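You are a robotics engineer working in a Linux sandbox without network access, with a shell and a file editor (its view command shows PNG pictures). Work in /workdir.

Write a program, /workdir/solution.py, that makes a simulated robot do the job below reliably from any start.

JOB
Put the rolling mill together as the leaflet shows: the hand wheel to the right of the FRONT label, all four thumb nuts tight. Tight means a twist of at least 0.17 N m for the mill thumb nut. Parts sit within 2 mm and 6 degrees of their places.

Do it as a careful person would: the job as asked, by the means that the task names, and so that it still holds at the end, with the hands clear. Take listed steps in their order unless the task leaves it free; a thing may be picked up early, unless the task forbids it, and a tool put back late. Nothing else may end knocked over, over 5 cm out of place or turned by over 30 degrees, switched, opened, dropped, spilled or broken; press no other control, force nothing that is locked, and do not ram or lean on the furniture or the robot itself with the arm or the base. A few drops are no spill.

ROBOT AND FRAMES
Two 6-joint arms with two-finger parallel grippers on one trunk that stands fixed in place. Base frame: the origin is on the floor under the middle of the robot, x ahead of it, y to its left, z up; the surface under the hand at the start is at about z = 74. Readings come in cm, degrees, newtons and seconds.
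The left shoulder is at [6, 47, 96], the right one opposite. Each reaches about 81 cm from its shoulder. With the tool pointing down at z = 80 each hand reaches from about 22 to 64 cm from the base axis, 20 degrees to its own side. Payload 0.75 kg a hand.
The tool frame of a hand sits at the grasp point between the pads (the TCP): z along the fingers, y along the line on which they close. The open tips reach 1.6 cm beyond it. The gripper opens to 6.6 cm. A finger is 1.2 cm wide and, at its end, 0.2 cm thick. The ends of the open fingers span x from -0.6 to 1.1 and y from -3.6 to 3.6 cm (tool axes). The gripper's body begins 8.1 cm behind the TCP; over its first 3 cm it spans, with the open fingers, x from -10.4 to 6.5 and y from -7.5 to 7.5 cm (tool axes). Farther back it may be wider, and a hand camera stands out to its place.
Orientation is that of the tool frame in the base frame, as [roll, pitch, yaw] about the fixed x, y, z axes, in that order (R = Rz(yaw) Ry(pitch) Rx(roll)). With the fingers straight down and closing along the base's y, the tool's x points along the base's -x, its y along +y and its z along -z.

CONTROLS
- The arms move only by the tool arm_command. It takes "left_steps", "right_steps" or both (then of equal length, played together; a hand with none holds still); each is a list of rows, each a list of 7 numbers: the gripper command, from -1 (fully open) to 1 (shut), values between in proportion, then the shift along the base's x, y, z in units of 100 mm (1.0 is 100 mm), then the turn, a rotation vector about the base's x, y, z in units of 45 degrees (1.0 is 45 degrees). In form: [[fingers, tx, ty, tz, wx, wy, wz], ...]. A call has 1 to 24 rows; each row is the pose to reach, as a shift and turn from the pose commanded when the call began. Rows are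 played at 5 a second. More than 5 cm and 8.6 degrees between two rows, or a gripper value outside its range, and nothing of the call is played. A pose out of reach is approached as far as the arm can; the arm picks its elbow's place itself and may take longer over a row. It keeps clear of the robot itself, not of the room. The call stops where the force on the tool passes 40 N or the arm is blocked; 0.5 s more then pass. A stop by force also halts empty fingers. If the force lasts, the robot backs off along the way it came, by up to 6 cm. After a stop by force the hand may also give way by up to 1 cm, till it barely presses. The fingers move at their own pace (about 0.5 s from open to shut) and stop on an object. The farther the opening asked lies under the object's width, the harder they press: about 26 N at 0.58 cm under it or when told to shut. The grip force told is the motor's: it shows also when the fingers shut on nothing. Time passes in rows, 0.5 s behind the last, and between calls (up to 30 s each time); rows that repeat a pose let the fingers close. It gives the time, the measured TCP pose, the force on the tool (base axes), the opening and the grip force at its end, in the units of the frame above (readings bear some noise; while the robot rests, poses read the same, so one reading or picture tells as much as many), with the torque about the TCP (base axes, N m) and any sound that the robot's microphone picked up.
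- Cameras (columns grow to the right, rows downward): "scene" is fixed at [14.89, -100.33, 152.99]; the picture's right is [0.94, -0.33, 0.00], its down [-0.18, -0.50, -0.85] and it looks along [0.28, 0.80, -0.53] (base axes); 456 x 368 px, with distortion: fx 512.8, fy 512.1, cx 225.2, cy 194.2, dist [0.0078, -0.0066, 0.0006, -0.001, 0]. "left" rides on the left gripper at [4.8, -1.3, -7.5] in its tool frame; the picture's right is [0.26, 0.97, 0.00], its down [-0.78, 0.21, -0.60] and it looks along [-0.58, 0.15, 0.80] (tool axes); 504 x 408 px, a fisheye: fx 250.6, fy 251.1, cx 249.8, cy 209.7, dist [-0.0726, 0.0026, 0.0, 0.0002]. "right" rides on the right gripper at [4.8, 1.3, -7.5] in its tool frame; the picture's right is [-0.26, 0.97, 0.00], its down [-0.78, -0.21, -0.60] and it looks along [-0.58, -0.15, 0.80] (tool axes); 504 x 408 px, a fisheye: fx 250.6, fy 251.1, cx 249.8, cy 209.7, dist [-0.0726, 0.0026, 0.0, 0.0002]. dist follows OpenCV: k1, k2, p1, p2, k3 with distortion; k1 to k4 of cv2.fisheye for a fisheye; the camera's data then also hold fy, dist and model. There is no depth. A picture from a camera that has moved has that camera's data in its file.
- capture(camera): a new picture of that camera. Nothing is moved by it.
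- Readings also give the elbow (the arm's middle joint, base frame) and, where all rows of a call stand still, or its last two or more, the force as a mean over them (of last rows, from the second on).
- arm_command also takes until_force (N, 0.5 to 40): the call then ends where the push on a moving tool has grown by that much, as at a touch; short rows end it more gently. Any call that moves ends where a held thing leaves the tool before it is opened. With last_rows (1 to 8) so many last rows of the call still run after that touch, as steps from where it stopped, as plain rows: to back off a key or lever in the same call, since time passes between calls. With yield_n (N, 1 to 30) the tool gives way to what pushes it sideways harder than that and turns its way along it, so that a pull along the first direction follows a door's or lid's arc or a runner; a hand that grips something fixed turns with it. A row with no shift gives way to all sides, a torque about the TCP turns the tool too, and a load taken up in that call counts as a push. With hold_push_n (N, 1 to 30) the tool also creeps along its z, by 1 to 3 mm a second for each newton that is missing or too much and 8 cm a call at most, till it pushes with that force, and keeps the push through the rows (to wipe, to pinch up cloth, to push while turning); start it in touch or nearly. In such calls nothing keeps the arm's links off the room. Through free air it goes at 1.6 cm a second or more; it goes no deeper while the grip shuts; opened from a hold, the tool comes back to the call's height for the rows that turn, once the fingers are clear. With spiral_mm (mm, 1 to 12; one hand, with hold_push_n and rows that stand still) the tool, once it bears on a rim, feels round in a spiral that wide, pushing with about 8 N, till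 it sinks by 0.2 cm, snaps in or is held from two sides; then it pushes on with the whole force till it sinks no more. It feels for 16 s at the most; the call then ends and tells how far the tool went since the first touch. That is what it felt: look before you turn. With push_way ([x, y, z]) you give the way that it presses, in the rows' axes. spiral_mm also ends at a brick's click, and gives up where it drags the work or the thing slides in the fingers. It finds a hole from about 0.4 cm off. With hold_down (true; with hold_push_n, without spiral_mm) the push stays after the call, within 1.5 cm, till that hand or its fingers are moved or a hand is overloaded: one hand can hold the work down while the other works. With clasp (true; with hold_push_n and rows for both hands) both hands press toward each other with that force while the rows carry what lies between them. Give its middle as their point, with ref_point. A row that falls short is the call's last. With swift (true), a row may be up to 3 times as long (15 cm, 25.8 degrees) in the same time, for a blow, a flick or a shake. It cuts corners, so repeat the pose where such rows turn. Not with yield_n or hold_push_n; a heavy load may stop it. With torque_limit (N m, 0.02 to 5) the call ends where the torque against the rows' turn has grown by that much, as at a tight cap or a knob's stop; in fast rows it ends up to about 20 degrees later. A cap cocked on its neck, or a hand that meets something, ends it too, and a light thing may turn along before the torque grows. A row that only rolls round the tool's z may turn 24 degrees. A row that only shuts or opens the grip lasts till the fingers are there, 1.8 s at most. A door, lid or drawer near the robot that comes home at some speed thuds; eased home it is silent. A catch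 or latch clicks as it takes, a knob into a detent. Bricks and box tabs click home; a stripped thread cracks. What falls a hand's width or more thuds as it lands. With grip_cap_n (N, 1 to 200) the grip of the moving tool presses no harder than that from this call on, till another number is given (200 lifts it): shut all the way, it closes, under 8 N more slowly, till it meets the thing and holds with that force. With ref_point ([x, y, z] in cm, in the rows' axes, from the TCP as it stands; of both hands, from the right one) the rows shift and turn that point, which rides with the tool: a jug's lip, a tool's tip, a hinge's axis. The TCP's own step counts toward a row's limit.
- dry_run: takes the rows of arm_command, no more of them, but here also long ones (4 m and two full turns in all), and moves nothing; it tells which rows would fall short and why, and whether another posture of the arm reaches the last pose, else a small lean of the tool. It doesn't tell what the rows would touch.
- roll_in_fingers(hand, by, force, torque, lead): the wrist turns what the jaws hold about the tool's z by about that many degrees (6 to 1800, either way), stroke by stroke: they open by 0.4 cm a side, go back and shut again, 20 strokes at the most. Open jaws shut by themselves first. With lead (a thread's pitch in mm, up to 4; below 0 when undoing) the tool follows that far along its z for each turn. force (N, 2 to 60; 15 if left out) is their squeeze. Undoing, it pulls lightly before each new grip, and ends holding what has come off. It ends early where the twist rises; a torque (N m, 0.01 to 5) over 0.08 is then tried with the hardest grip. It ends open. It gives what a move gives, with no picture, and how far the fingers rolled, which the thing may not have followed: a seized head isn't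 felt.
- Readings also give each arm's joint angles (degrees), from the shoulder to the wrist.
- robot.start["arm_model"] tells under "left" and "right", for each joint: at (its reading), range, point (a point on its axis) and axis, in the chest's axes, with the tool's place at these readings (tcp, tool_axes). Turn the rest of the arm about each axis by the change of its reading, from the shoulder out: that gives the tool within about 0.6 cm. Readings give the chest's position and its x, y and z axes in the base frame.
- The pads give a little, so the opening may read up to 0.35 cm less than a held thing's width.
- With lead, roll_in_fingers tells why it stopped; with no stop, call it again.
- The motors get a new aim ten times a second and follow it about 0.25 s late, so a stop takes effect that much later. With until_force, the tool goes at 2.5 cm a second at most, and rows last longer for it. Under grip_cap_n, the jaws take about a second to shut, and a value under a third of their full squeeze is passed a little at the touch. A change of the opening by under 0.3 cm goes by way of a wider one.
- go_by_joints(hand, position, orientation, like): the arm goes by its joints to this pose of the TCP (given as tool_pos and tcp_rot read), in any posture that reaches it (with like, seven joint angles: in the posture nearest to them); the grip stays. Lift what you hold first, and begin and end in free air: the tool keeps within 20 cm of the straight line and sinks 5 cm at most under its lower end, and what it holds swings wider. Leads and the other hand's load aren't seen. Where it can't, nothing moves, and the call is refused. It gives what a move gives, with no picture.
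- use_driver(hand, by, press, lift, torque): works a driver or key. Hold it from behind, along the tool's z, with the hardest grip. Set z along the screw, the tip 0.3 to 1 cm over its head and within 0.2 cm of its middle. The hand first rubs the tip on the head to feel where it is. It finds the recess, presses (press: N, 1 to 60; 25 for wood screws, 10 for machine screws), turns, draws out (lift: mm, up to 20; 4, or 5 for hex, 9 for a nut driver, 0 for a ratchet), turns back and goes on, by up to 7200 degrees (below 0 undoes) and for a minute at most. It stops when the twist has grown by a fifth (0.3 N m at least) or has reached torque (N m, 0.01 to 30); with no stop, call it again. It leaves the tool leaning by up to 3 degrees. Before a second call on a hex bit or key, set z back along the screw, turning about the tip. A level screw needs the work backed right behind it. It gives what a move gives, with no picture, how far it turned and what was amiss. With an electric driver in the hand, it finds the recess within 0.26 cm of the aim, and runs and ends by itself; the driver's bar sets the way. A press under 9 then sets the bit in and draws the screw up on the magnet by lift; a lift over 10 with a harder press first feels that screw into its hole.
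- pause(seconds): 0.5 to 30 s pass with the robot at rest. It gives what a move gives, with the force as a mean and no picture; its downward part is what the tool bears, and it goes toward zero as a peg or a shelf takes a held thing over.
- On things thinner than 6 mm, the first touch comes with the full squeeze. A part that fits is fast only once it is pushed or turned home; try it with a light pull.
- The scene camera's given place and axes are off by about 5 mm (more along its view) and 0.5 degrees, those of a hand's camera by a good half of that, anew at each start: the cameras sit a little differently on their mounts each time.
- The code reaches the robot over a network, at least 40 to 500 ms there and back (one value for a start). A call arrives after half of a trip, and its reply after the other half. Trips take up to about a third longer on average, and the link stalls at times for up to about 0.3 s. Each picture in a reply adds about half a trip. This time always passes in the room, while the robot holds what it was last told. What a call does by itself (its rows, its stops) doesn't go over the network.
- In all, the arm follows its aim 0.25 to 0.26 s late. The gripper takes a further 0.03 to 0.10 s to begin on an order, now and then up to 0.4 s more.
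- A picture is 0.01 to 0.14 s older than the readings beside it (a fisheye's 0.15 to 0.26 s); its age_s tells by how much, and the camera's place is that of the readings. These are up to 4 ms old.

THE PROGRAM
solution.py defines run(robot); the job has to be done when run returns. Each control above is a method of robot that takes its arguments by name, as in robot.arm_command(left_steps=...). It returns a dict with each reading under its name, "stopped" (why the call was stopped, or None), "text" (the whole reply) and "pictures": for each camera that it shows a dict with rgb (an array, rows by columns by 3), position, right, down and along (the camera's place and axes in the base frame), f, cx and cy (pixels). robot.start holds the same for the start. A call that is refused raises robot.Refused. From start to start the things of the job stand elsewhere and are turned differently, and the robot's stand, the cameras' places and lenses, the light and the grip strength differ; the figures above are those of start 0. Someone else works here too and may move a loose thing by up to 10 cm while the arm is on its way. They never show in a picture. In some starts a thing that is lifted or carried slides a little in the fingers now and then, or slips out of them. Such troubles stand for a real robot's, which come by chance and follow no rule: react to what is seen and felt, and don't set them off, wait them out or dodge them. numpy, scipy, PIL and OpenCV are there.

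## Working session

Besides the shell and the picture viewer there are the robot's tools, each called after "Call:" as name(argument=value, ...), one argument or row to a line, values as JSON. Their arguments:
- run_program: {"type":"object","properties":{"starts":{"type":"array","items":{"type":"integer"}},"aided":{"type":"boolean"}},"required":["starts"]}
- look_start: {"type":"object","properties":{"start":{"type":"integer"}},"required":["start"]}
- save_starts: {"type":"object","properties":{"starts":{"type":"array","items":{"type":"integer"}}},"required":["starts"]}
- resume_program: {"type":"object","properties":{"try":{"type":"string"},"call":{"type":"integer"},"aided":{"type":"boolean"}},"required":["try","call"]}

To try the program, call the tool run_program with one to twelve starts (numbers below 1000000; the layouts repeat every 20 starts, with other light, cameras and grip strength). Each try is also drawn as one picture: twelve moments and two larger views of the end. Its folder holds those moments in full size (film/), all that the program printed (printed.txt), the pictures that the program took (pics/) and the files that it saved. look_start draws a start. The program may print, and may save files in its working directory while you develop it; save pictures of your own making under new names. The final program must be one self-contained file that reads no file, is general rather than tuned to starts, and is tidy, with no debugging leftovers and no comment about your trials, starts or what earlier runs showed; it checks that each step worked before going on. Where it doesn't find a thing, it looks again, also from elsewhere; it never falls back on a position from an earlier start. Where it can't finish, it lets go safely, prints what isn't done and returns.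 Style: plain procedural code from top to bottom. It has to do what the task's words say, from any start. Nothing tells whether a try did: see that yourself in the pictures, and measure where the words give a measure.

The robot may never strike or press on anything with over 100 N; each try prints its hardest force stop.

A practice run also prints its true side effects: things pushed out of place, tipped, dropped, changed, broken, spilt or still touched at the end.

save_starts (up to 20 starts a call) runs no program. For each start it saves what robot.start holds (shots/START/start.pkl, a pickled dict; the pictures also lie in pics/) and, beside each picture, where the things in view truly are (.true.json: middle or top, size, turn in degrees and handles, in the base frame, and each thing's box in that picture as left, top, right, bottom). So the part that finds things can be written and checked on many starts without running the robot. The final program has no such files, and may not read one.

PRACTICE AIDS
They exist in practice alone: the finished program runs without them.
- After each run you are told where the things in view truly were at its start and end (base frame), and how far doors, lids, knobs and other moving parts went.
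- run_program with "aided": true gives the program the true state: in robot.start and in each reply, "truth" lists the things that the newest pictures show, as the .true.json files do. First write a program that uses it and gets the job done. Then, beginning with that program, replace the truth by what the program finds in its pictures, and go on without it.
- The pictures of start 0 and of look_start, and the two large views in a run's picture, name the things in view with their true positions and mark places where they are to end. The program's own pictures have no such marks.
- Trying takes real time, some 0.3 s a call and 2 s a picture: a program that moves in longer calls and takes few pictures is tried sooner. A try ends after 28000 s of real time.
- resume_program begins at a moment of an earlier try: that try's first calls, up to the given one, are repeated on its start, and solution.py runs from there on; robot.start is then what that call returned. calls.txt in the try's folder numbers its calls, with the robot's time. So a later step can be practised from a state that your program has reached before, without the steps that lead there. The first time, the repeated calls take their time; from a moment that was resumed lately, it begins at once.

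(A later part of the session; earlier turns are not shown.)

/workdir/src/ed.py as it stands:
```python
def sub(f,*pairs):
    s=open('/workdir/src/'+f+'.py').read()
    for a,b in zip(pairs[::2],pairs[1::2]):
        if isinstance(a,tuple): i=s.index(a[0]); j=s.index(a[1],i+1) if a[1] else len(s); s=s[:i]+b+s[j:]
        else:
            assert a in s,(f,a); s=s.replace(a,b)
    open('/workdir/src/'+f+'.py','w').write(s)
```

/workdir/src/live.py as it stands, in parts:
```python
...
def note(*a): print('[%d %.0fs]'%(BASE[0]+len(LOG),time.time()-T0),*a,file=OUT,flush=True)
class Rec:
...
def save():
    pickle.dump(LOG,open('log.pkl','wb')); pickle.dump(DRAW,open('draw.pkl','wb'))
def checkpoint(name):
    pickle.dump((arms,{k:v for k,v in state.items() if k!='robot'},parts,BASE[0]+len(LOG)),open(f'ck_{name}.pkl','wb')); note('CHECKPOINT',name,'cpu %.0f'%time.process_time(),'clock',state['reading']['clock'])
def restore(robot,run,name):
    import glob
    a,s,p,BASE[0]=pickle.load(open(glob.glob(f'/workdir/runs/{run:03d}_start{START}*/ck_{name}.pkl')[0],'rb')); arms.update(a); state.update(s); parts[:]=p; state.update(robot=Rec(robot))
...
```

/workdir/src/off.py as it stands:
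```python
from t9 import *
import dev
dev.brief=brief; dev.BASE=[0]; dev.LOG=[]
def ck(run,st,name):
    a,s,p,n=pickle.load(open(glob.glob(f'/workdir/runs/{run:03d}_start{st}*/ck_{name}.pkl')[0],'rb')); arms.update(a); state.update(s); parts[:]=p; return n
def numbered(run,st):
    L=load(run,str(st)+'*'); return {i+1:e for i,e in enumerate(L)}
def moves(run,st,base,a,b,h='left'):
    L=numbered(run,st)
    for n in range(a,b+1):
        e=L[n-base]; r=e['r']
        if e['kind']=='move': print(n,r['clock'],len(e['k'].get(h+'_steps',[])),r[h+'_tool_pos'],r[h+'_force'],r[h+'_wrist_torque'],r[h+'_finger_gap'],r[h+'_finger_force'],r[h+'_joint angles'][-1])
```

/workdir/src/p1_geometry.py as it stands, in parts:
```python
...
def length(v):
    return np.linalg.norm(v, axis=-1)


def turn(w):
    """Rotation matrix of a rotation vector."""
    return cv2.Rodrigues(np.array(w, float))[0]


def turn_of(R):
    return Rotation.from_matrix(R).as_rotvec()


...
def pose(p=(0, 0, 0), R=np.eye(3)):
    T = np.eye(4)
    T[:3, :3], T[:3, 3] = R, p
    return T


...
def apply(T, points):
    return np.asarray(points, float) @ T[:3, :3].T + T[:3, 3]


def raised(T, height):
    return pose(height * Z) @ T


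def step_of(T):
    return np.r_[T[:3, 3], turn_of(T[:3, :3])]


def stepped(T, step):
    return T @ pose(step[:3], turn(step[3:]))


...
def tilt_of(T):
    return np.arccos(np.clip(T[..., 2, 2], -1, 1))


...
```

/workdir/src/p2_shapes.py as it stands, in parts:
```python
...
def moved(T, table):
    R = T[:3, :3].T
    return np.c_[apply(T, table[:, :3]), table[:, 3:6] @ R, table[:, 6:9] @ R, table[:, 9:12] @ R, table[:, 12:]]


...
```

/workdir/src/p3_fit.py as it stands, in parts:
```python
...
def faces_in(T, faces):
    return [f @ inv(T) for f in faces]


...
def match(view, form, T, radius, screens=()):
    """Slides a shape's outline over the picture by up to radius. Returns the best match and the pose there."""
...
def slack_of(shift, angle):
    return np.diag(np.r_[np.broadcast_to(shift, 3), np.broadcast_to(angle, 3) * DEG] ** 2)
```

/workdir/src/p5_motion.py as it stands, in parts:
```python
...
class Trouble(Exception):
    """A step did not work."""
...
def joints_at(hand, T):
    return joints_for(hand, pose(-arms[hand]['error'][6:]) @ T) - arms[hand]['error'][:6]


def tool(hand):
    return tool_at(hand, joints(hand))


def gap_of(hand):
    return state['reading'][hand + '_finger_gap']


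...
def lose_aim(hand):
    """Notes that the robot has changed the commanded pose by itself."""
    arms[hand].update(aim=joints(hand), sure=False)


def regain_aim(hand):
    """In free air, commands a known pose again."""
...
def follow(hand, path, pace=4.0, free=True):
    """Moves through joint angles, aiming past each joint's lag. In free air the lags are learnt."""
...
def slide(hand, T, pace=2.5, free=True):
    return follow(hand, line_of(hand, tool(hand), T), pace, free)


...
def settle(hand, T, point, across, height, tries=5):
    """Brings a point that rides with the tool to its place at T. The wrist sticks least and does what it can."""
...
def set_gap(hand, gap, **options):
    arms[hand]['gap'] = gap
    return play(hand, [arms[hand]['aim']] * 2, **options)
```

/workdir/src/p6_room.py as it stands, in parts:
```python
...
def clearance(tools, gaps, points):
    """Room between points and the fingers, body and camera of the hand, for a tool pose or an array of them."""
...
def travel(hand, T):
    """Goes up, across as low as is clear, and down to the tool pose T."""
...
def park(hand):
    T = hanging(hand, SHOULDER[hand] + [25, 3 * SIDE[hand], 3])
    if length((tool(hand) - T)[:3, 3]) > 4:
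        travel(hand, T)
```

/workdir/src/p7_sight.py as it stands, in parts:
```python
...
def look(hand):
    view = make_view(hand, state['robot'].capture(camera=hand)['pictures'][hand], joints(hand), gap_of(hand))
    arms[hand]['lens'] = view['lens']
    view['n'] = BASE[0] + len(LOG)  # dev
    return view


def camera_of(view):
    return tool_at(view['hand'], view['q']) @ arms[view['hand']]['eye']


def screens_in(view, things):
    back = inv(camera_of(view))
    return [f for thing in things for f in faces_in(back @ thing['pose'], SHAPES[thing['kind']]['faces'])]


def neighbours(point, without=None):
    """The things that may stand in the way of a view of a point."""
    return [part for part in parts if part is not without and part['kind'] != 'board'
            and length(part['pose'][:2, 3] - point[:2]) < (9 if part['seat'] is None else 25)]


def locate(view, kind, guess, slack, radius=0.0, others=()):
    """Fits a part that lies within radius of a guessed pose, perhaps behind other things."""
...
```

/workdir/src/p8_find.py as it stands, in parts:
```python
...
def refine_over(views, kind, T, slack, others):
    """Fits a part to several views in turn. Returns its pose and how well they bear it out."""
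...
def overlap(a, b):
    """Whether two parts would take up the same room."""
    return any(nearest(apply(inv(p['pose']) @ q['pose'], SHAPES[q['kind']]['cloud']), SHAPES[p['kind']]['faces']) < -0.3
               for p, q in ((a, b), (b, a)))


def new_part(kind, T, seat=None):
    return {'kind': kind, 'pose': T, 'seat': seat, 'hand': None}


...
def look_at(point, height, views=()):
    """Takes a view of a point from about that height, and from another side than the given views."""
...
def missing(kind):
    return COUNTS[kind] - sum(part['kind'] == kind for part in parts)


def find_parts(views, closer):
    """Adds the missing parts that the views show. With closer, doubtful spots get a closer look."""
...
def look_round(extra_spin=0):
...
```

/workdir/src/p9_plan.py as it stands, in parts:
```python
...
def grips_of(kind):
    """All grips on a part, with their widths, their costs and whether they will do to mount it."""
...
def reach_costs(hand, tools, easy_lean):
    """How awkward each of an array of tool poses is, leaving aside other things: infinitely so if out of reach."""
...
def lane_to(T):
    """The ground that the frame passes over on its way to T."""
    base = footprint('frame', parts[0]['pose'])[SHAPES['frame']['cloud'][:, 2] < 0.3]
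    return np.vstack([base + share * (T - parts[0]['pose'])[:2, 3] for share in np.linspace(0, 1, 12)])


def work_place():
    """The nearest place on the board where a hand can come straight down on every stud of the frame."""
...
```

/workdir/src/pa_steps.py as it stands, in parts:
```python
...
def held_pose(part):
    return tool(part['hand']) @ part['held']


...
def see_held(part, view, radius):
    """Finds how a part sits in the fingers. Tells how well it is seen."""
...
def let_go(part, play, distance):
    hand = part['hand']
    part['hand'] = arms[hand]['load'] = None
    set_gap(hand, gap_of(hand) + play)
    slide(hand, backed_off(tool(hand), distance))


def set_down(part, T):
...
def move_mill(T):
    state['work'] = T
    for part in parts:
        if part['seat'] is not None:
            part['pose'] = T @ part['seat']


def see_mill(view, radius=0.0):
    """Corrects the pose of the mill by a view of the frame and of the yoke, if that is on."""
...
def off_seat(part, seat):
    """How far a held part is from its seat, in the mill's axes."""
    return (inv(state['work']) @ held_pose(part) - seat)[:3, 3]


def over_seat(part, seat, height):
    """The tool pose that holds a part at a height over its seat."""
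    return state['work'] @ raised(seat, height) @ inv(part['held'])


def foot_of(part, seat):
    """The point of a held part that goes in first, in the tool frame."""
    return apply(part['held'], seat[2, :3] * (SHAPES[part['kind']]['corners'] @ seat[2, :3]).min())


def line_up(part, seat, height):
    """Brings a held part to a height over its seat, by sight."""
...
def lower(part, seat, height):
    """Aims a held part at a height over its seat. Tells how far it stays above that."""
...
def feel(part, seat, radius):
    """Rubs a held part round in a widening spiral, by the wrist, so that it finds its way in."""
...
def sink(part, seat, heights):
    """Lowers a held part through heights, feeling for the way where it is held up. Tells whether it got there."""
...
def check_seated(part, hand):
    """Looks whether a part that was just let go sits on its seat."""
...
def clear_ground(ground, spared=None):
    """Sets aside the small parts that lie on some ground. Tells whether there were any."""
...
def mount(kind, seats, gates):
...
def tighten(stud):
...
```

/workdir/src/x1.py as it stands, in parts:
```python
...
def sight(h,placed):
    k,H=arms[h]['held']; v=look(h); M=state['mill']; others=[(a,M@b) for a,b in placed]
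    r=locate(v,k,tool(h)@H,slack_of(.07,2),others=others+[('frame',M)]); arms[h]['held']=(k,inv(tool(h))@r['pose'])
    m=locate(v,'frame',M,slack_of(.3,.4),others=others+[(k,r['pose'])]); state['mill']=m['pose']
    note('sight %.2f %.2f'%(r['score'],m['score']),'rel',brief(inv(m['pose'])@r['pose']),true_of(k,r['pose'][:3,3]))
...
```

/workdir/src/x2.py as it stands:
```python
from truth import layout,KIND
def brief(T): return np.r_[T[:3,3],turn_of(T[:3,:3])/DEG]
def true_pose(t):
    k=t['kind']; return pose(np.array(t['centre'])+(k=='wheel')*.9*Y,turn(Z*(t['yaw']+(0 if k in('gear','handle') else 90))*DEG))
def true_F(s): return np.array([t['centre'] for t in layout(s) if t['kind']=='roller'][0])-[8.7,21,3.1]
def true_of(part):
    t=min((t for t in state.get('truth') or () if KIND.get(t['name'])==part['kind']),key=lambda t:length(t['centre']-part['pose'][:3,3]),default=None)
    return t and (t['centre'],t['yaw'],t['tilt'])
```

```bash
cd /workdir/src; python - <<'E'
from ed import sub
sub('pa_steps',("def see_mill","def off_seat"),'''def see_mill(view, radius=0.0):
    """Corrects the pose of the mill by a view of all that is built so far."""
    built = [part for part in parts if part['seat'] is not None]
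    SHAPES['mill'] = {'edges': np.vstack([moved(part['seat'], SHAPES[part['kind']]['edges']) for part in built
                                          if part['kind'] not in BLOCKS + ROLLERS]),
                      'faces': [f for part in built for f in faces_in(part['seat'], SHAPES[part['kind']]['faces'])],
                      'corners': SHAPES['frame']['corners']}
    others = [part for part in neighbours(state['work'][:3, 3]) if part['seat'] is None]
    found = locate(view, 'mill', state['work'], slack_of(0.3 + radius / 2, (0.4, 0.4, 1 + 3 * radius)), radius, others)
    note('  mill %.2f %d' % (found['score'], found['count']), brief(inv(state['work']) @ found['pose']))  # dev
    if found['score'] < 0.25:
        raise Trouble('the mill is not where it was')
    move_mill(found['pose'])


''',("def check_seated","def loose"),'''def check_seated(part, hand):
    """Looks whether a part that was just let go sits on its seat, and notes how it does."""
    set_gap(hand, OPEN if part['kind'] not in ROLLERS else 4.5)
    view, seat, part['seat'] = look(hand), part['seat'], None
    see_mill(view)
    found = locate(view, part['kind'], state['work'] @ seat, slack_of(0.15, 3), 0, neighbours(part['pose'][:3, 3], part))
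    actual = inv(state['work']) @ found['pose']
    shift, twisted = (actual - seat)[:3, 3], turn_of((actual @ inv(seat))[:3, :3])
    note('  SEATED %.2f %d' % (found['score'], found['count']), shift, twisted / DEG, true_of(part))  # dev
    part['seat'] = pose(seat[:3, 3] + np.clip(shift, -0.07, 0.07) * [1, 1, 0], turn(twisted * Z) @ seat[:3, :3])
    move_mill(state['work'])


''')
sub('p9_plan',"(0, y, 12.45)","(0, y, 12.42)","13.85","13.82")
E
cat > ../solution.py <<'E'
exec(open('/workdir/src/live.py').read())
def run(robot):
  try:
    restore(robot,21,14)
    for k,step in list(enumerate(STEPS))[15:]:
        mount(*step); checkpoint(k)
  except Exception: note(traceback.format_exc())
  finally: save()
E
```

```text
(no output)
```

Call:
resume_program(
  try="021_start19",
  call=767,
  aided=true,
)

```text
start 19: the program ran to its end; ended at 1140 s after 59 calls; force stops 0; side effects: none; picture: runs/022_start19/film.png
truly, at the start (base frame, cm): bronze bearing block middle [58.4, 25.3, 75.6], turned 24.0 degrees; bronze bearing block middle [29.4, 52.8, 74.8], turned 13.0 degrees; hand wheel roller middle [50.4, 38.1, 77.9], turned -90.0 degrees; double bearing block middle [42.3, 41.9, 76.3], turned 130.0 degrees; double bearing block middle [65.7, 29.8, 75.5], turned 163.0 degrees; plain roller middle [57.7, 39.0, 77.9], turned -90.0 degrees; blue bearing cap middle [64.7, 36.8, 75.2], turned -41.0 degrees; blue bearing cap middle [36.7, 39.9, 76.0], turned -44.0 degrees; mill yoke middle [58.0, -5.0, 77.1], turned 37.0 degrees; adjusting gear middle [30.7, -13.2, 75.6], turned 50.0 degrees; adjusting gear middle [41.8, -3.1, 75.8], turned 76.0 degrees; gap handle middle [41.8, -15.6, 76.4], turned -175.0 degrees; mill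 thumb nut middle [35.0, 24.0, 75.5], turned -90.0 degrees; mill thumb nut middle [36.2, 19.9, 75.5], turned 67.0 degrees; mill thumb nut middle [34.2, 11.8, 75.5], turned -70.0 degrees; mill thumb nut middle [36.2, 3.0, 75.5], turned 131.0 degrees
truly, at the end (base frame, cm): hand wheel roller middle [49.0, 16.8, 79.7], turned -90.0 degrees; double bearing block middle [49.0, 13.5, 81.3], turned 90.0 degrees; plain roller middle [49.0, 17.7, 82.8], turned -90.0 degrees; blue bearing cap middle [49.0, 13.5, 84.1], turned 89.0 degrees; mill yoke middle [49.1, 17.6, 86.7], turned 90.0 degrees; adjusting gear middle [49.0, 21.8, 87.4], turned 79.0 degrees; adjusting gear middle [49.1, 13.4, 87.4], turned 79.0 degrees; gap handle middle [49.1, 17.6, 88.8], turned -90.0 degrees; mill thumb nut middle [53.3, 21.9, 87.5], turned -8.0 degrees; mill thumb nut middle [53.3, 13.5, 86.9], turned -117.0 degrees; mill thumb nut middle [44.7, 13.5, 87.5], turned -45.0 degrees; mill thumb nut middle [44.7, 21.9, 87.5], turned 178.0 degrees; mill frame middle [49.0, 17.7, 81.1], turned -90.0 degrees; brown work board middle [46.0, 17.9, 75.9], turned -90.0 degrees; rolling mill leaflet middle [79.4, 12.5, 87.3], turned -88.0 degrees
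```

```bash
cd /workdir; ./lg 22 19 780
```

```text
[780 272s] down [.13 -.07 .15 -.14 -.4 -.09]
[782 275s] plan handle [34.59 -1.16 77.2 0. 0. 90.] cost .1 left seat lean 0 0 1.6 2
[785 281s] pick .50 [34.62 -1.15 77.36 .42 .08 90.07] [.01 -.04 .16 .32 -.21 .07]
[790 287s] held .42 [-.08 .01 -.06 -.02 -.35 .17] 1.52
[792 292s] held .40 [.04 -.01 -.06 -.17 .7 -.24] 1.52
[792 292s] mill .49 342 [.01 -.04 -.22 -.34 .24 -.05]
[792 292s] line [-.18 .2 3.56] [1.26 -.28 .72]
[799 300s] held .39 [.01 -.01 -.01 .15 .07 -.07] 1.52
[799 300s] mill .51 334 [.09 -.13 .12 -.44 -.15 .03]
[799 300s] line [-.04 .01 1.9] [.84 .48 -.08]
[801 302s] lower 1.30 [.26 -.15 1.95] [12.3, -9.5, 1.1] 1.52
[802 312s] feel [-.17 .23 1.94] [1.9, -1.1, -2.7] 1.52
[803 318s] feel [-.03 .13 1.94] [6.5, -4.4, -2.2] 1.52
[805 320s] held .39 [-.01 -0. .01 -.09 -.58 -.09] 1.52
[805 320s] mill .52 340 [-.01 -.13 .02 -.63 .08 .05]
[805 320s] line [.15 .11 2.84] [.05 -.17 .12]
[808 323s] held .40 [0. -0. -0. .06 -.04 .03] 1.52
[808 323s] mill .54 332 [-.02 -.05 .01 -.16 -.01 -.01]
[808 323s] line [.06 .08 2.09] [.28 .69 -.15]
[810 326s] lower 1.30 [.12 -.12 1.88] [12.9, -9.1, 1.1] 1.52
[811 335s] feel [-.34 .36 1.9] [-5.3, 4.2, -2.4] 1.52
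[812 340s] feel [.09 -.02 1.92] [1.5, -1.3, -1.7] 1.52
[814 342s] held .41 [-0. .01 -0. -.19 -.04 .01] 1.52
[814 342s] mill .54 343 [.01 .03 -0. .09 -.01 .01]
[814 342s] line [-.09 -.15 2.79] [-.27 -.27 -.3]
[817 345s] held .41 [0. -.01 0. .18 .01 .01] 1.52
[817 345s] mill .54 338 [-.02 0. -0. -.02 .01 -.07]
[817 345s] line [-.01 -.08 2.22] [-.12 -.11 .01]
[820 348s] lower 1.30 [.01 -.02 1.41] [1.0, -1.1, 3.0] 1.52
[821 349s] lower .35 [-0. -.02 .24] [2.8, -2.1, 2.4] 1.52
[822 351s] lower -.20 [.02 -.09 .18] [6.8, -4.8, 9.4] 1.52
[826 355s] mill .44 565 [-.02 .05 -.05 .19 .14 .12]
[826 355s] SEATED .51 166 [.02 -.12 .17] [1.31 -.3 -.22] ([49.1, 17.6, 88.8], -90.0, 0)
[826 355s] CHECKPOINT 15 cpu 5 clock 1139.6
```

```bash
cd /workdir/src; export OMP_NUM_THREADS=1 OPENBLAS_NUM_THREADS=1
python - <<'E'
from ed import sub
sub('p9_plan',"(0, y, 12.42)","(0, y, 12.5)","13.82","13.97","(np.array([-4.3, y, 5.0]), Y, 1.8","(np.array([-3.9, y, 4.0]), Y, 1.8")
sub('pa_steps',("def line_up","def lower"),'''def line_up(part, seat, height):
    """Brings a held part to a height over its seat, by sight."""
    hand = part['hand']
    for tries in range(4):
        view = look(hand)
        see_held(part, view, 0.0 if tries else 0.4)
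        see_mill(view, 0.0 if tries else 0.6)
        note('  line', off_seat(part, seat), turn_of((inv(state['work']) @ held_pose(part) @ inv(seat))[:3, :3]) / DEG)  # dev
        if np.all(abs(off_seat(part, seat) - (height + 0.45) * Z) < (0.3, 0.3, 0.45)):
            break
        slide(hand, over_seat(part, seat, height + 0.45))
    lower(part, seat, height)
    settle(hand, over_seat(part, seat, height), foot_of(part, seat), 0.035, 0.17)
    note('  line', off_seat(part, seat))  # dev


''',("def sink","def check_seated"),'''def sink(part, seat, heights, radius):
    """Lowers a held part through heights, feeling for the way where it is held up. Tells whether it got there."""
    for height in heights:
        if lower(part, seat, height) > 0.33:
            feel(part, seat, radius)
            if off_seat(part, seat)[2] - height > 0.25:
                return False
    return True


def insert(part, seat, gates):
    """Puts a held part on its seat. gates are the heights over it at which it may catch."""
    hand = part['hand']
    travel(hand, over_seat(part, seat, gates[0] + 1.6))
    for radius in (0.2, 0.25, 0.35) * 2:
        for gate, next_gate in zip(gates, gates[1:] + (-0.2,)):
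            if gate == gates[0] or part['kind'] in ROLLERS:
                line_up(part, seat, gate + 0.3)
            count = int((gate - next_gate - 0.8) / 1.5 + 1.8)
            if not sink(part, seat, np.linspace(gate - 0.5, next_gate + 0.35, count), radius):
                break
        else:
            lower(part, seat, -0.3)
            if off_seat(part, seat)[2] < 0.25:
                part.update(seat=seat, pose=state['work'] @ seat)
                let_go(part, LET_GO, max(gates[0], 3))
                return
        note('RETRY')  # dev
        slide(hand, over_seat(part, seat, gates[0] + 0.9), 1.2, free=False)
        regain_aim(hand)
    raise Trouble(f'the {part["kind"]} does not go in')


''',"state['last seen'][part['kind']] = part['pose'][:3, 3]","state['last seen'][part['kind']] = part['pose']",
"""    for _ in range(7):
        hand, grip""","""    part['seat'] = next((seat for seat in seats if sits_on(part['pose'], seat)), None)
    if part['seat'] is not None:
        return
    for _ in range(7):
        hand, grip""","def check_seated",'''def sits_on(T, seat):
    actual = inv(state['work']) @ T
    return np.all(abs(actual - seat)[:3, 3] < 0.3) and length(turn_of((actual @ inv(seat))[:3, :3])) < 8 * DEG


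def check_seated''',"search(kind, state['last seen'].get(kind))","search(kind)")
sub('p8_find',("def search",None),'''def find_below(views, kind, T):
    """Adds a part if the views show it at T or straight below that."""
    others = neighbours(T[:3, 3])
    camera, screens = camera_of(views[0]), screens_in(views[0], others)
    guesses = [raised(T, -drop) for drop in np.arange(0, T[2, 3] - TABLE, 0.4)]
    guesses.sort(key=lambda guess: -match(views[0], SHAPES[kind], inv(camera) @ guess, 0.3, screens)[0])
    score, T = max((refine_over(views, kind, guess, slack_of(0.3, 6), others) for guess in guesses[:4]), key=lambda t: t[0])
    note('below', kind, round(score, 2), brief(T))  # dev
    if score > 0.36 and not any(overlap(new_part(kind, T), other) for other in others):
        parts.append(new_part(kind, T))


def search(kind):
    """Looks for a part that is not where it was: first around that place, then all over the bench."""
    if kind in state['last seen']:
        T = state['last seen'].pop(kind)
        on_mill = length((T - state['work'])[:2, 3]) < 8
        point = np.r_[T[:2, 3], BOARD + 10 * on_mill]
        views = [look_at(point, 9)]
        views.append(look_at(point, 14, views))
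        find_below(views, kind, T)
        find_parts(views, False)
    if missing(kind):
        views = look_round(-20)
        find_parts(views, False)
        find_parts(views, True)
    if missing(kind):
        raise Trouble(f'a {kind} was not found')
''')
E
cat > pb_run.py <<'E'


# ---------------------------------------------------------------- sliding the mill

def post_grip(goal):
    """The hand and the grip on a post with which to slide the mill to a goal."""
    grips, widths, _, _ = grips_of('frame')
    choices = []
    for hand in SIDE:
        costs = ((np.pi - tilt_of(grips) - 45 * DEG) / (10 * DEG)) ** 2 + 2 * (grips[:, 1, 3] * SIDE[hand] > 0)
        for T in (state['work'], goal):
            points = np.vstack([apply(part['pose'] if part['seat'] is None else T @ part['seat'], SHAPES[part['kind']]['cloud'])
                                for part in parts])
            room = np.minimum(*(clearance(T @ grips @ pose(-back * Z), widths + PLAY, points) for back in (0, 4)))
            costs = costs + reach_costs(hand, T @ grips, 60) + np.where(room > 0.4, 0, np.inf)
        costs = costs + 0.2 * length(goal[:3, 3] - SHOULDER[hand])
        choices.append((costs.min(), hand, grips[costs.argmin()]))
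    cost, hand, grip = min(choices, key=lambda choice: choice[0])
    note('post', cost, hand, brief(grip), 180 - tilt_of(grip) / DEG, [joints_at(hand, T @ grip) // DEG for T in (state['work'], goal)])  # dev
    if cost == np.inf:
        raise Trouble('there is no way to grip the frame')
    return hand, grip


def shove(goal):
    """Slides the mill over the board to a goal. The arm gives under the load, so it is aimed ahead."""
    clear_ground(lane_to(goal))
    hand, grip = post_grip(goal)
    park(OTHER[hand])
    arms[hand]['gap'] = OPEN
    travel(hand, state['work'] @ grip @ pose(-5 * Z))
    see_mill(look(hand), 1.0)
    set_gap(hand, 1.8 + PLAY)
    start, ahead = state['work'] @ grip, np.zeros(3)
    slide(hand, start)
    settle(hand, start, TIPS, 0.15, 0.3)
    set_gap(hand, 0)
    step = step_of(inv(start) @ goal @ grip)
    for share in [*np.linspace(0, 1, int(length(step[:3]) / 2.5) + 2)[1:], 1, 1]:
        T = stepped(start, share * step)
        follow(hand, [joints_at(hand, pose(ahead) @ T)], 0.8, free=False)
        behind = (apply(T, TIPS) - apply(tool(hand), TIPS)) * [1, 1, 0]
        ahead = np.clip(ahead + 0.7 * behind, -5, 5)
        note('  shove', behind[:2], brief(inv(T) @ tool(hand))[3:], state['reading'][hand + '_force'], gap_of(hand))  # dev
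        if gap_of(hand) < 1.2 or share == 1 and length(behind) < 0.5:
            break
    follow(hand, [joints_at(hand, pose(-behind) @ T)], 1.5, free=False)
    move_mill(pose(-behind) @ T @ inv(grip))
    set_gap(hand, 1.8 + PLAY)
    slide(hand, tool(hand) @ pose(-5 * Z), free=False)
    regain_aim(hand)
    set_gap(hand, OPEN)
    view = look(hand)
    see_mill(view, 2.0)
    see_mill(view)
    note('SHOVED', brief(state['work']), brief(goal))  # dev
    if length((state['work'] - goal)[:2, 3]) > 2:
        raise Trouble('the mill did not slide far enough')


def fetch_mill():
    """Draws the frame within easy reach, if it is not."""
    goal = work_place()
    if length((state['work'] - goal)[:2, 3]) > 2:
        shove(goal)


def return_mill():
    if length((state['work'] - state['home'])[:2, 3]) > 2:
        shove(state['home'])


# ---------------------------------------------------------------- the job

def recover():
    """Brings both hands into free air, empty."""
    state['lane'] = state['lane'][:0]
    for hand, arm in arms.items():
        if not arm['load'] and arm['gap'] < 2:
            set_gap(hand, gap_of(hand) + 1)
        if tool(hand)[2, 3] < BOARD + 17:
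            slide(hand, raised(tool(hand), min(8, BOARD + 18 - tool(hand)[2, 3])), 1.5, free=False)
        regain_aim(hand)
        if arm['load']:
            set_down(arm['load'], arm['load']['taken'])


def attempt(action, *arguments):
    """Tries a step until it has worked. Tells whether it did."""
    for tries in range(6):
        try:
            if tries:
                recover()
            action(*arguments)
            return True
        except (Trouble, state['robot'].Refused) as trouble:
            state['troubles'] += 1
            note('TROUBLE', trouble)  # dev
            print(f'Trying again, because {trouble}.')
    return False


def run(robot):
    state.update({'robot': robot, 'reading': robot.start, 'troubles': 0, 'dropped': False, 'last seen': {},
                  'lane': np.zeros((0, 2))})
    for hand in SIDE:
        arms[hand] = {'error': np.zeros(9), 'lags': FIRST_LAGS, 'gap': OPEN, 'load': None, 'tint': BOARD_TINT}
        lose_aim(hand)
        regain_aim(hand)
    work(0)


def work(first):
    mounts = [(f'mounting a {step[0]}', mount, *step) for step in STEPS]
    nuts = [('tightening a nut', tighten, STUDS[k]) for k in (0, 3, 1, 2)]
    jobs = [('finding the parts', survey), ('drawing the frame near', fetch_mill), *mounts[:-3], *nuts, *mounts[-3:],
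            ('putting the mill back', return_mill)]
    for k, (_, *job) in enumerate(jobs):
        if k < first: continue  # dev
        if not attempt(*job):
            print('Not done: ' + ', '.join(name for name, *_ in jobs[k:]) + '.')
            note('GAVE UP', k)  # dev
            attempt(recover)
            break
        checkpoint(k)  # dev
    else:
        print('The mill is assembled.')
    for hand in SIDE:
        attempt(park, hand)
E
echo "p1_geometry p2_shapes p2c_parts p3a_view p3_fit p4_eye p5_motion p6_room p7_sight p8_find p9_plan pa_steps pb_run x2" > order.txt
cat > ../solution.py <<'E'
exec(open('/workdir/src/live.py').read())
whole=run
def run(robot):
  try: whole(Rec(robot))
  except Exception: note(traceback.format_exc())
  finally: save()
E
cp ../solution.py sol_full.py
python - <<'E'
from off import *
ck(22,19,15)
for H,W in (((54,3),(40,10)),((59,8),(45,15)),((49,8),(42,12)),((49,3),(38,8))):
    state['home']=parts[1]['pose']=pose((*H,74.8)); move_mill(pose((*W,74.8))); post_grip(state['home'])
E
```

```text
post 14.955122205536203 left [ -5.15   4.2    4.73 166.3    0.    68.88] 45.0000000000573 [array([ 66.,  30., 117., -83.,  40., -49.]), array([ 55.,  46.,  82., -67.,  39., -80.])]
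post 15.088600475394273 left [ -5.15   4.2    4.73 166.3    0.    68.88] 45.0000000000573 [array([ 55.,  28., 122., -95.,  34., -45.]), array([ 46.,  45.,  84., -70.,  33., -83.])]
post 13.58051472390243 left [ -5.15   4.2    4.73 166.3    0.    68.88] 45.0000000000573 [array([ 62.,  29., 119., -88.,  38., -47.]), array([ 56.,  36., 102., -79.,  36., -64.])]
post 14.25564211804789 left [ -5.15   4.2    4.73 166.3    0.    68.88] 45.0000000000573 [array([ 70.,  31., 114., -78.,  43., -50.]), array([ 60.,  42.,  90., -71.,  41., -72.])]
```

```bash
cd /workdir && ls src && cat src/order.txt && wc -l src/p*.py src/x2.py && cat solution.py && cat src/live.py
```

```text
__pycache__
cal14.pkl
cam.py
col.pkl
dev.py
ed.py
ex.py
eyes.pkl
fcal.py
kin.py
live.py
m2.pkl
off.py
order.txt
p1_geometry.py
p2_shapes.py
p2b_dev.py
p2c_parts.py
p3_fit.py
p3a_dev.py
p3a_view.py
p4_eye.py
p5_motion.py
p6_room.py
p7_sight.py
p8_find.py
p9_plan.py
pa_steps.py
pb_run.py
r1.pkl
r2.pkl
show.py
sol_full.py
t1.py
t10.py
t11.py
t12.py
t13.py
t14.py
t15.py
t16.py
t17.py
t2.py
t3.py
t4.py
t5.py
t6.py
t7.py
t8.py
t9.py
truth.py
vw.py
x1.py
x2.py
p1_geometry p2_shapes p2c_parts p3a_view p3_fit p4_eye p5_motion p6_room p7_sight p8_find p9_plan pa_steps pb_run x2
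  146 src/p1_geometry.py
   92 src/p2_shapes.py
   60 src/p2b_dev.py
  110 src/p2c_parts.py
  156 src/p3_fit.py
   22 src/p3a_dev.py
   52 src/p3a_view.py
   49 src/p4_eye.py
  174 src/p5_motion.py
   70 src/p6_room.py
   56 src/p7_sight.py
  274 src/p8_find.py
  192 src/p9_plan.py
  322 src/pa_steps.py
  129 src/pb_run.py
    8 src/x2.py
 1912 total
exec(open('/workdir/src/live.py').read())
whole=run
def run(robot):
  try: whole(Rec(robot))
  except Exception: note(traceback.format_exc())
  finally: save()
# development loader: runs the parts in one namespace and records everything
import os,sys,pickle,time,traceback
sys.path.insert(0,'/workdir/src')
os.environ['OMP_NUM_THREADS']=os.environ['OPENBLAS_NUM_THREADS']='1'
for f in open('/workdir/src/order.txt').read().split(): exec(compile(open(f'/workdir/src/{f}.py').read(),f'/workdir/src/{f}.py','exec'))
cv2.setNumThreads(1)
np.set_printoptions(precision=2,suppress=True,linewidth=200)
LOG=[]; OUT=open('out.txt','w'); START=int(os.getcwd().split('start')[-1].split('_')[0]); T0=time.time()
BASE=[0]
def note(*a): print('[%d %.0fs]'%(BASE[0]+len(LOG),time.time()-T0),*a,file=OUT,flush=True)
class Rec:
    def __init__(s,robot): s.r=robot; s.start=robot.start; s.Refused=robot.Refused
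    def __getattr__(s,name):
        def f(**k):
            r=getattr(s.r,name)(**k)
            if name=='capture':
                LOG.append(dict(kind='pic',h=k['camera'],pic=r['pictures'][k['camera']],r=state['reading'],truth=r.get('truth'),tag=state.get('tag',''))); state['truth']=r.get('truth')
            else:
                LOG.append(dict(kind='move',name=name,k=k,r=r,tag=state.get('tag','')))
                extra=[l for l in r['text'].split('\n') if not l.startswith(('clock','left_','right_','chest','stops so far','stopped','left joints allow','right joints allow'))]
                if r['stopped'] or extra: note('   !!',name,(r['stopped'] or '')[:150],extra)
            return r
        return f
DRAW=[]
def save():
    pickle.dump(LOG,open('log.pkl','wb')); pickle.dump(DRAW,open('draw.pkl','wb'))
def checkpoint(name):
    pickle.dump((arms,{k:v for k,v in state.items() if k!='robot'},parts,BASE[0]+len(LOG)),open(f'ck_{name}.pkl','wb')); note('CHECKPOINT',name,'cpu %.0f'%time.process_time(),'clock',state['reading']['clock'])
def restore(robot,run,name):
    import glob
    a,s,p,BASE[0]=pickle.load(open(glob.glob(f'/workdir/runs/{run:03d}_start{START}*/ck_{name}.pkl')[0],'rb')); arms.update(a); state.update(s); parts[:]=p; state.update(robot=Rec(robot))
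def begin(robot):
    state.update({'robot':Rec(robot),'reading':robot.start,'troubles':0,'dropped':False,'last seen':{},'lane':np.zeros((0,2))})
    for hand in SIDE:
        arms[hand]={'error':np.zeros(9),'lags':FIRST_LAGS,'gap':6.6,'load':None,'tint':BOARD_TINT}
        lose_aim(hand); regain_aim(hand)
```

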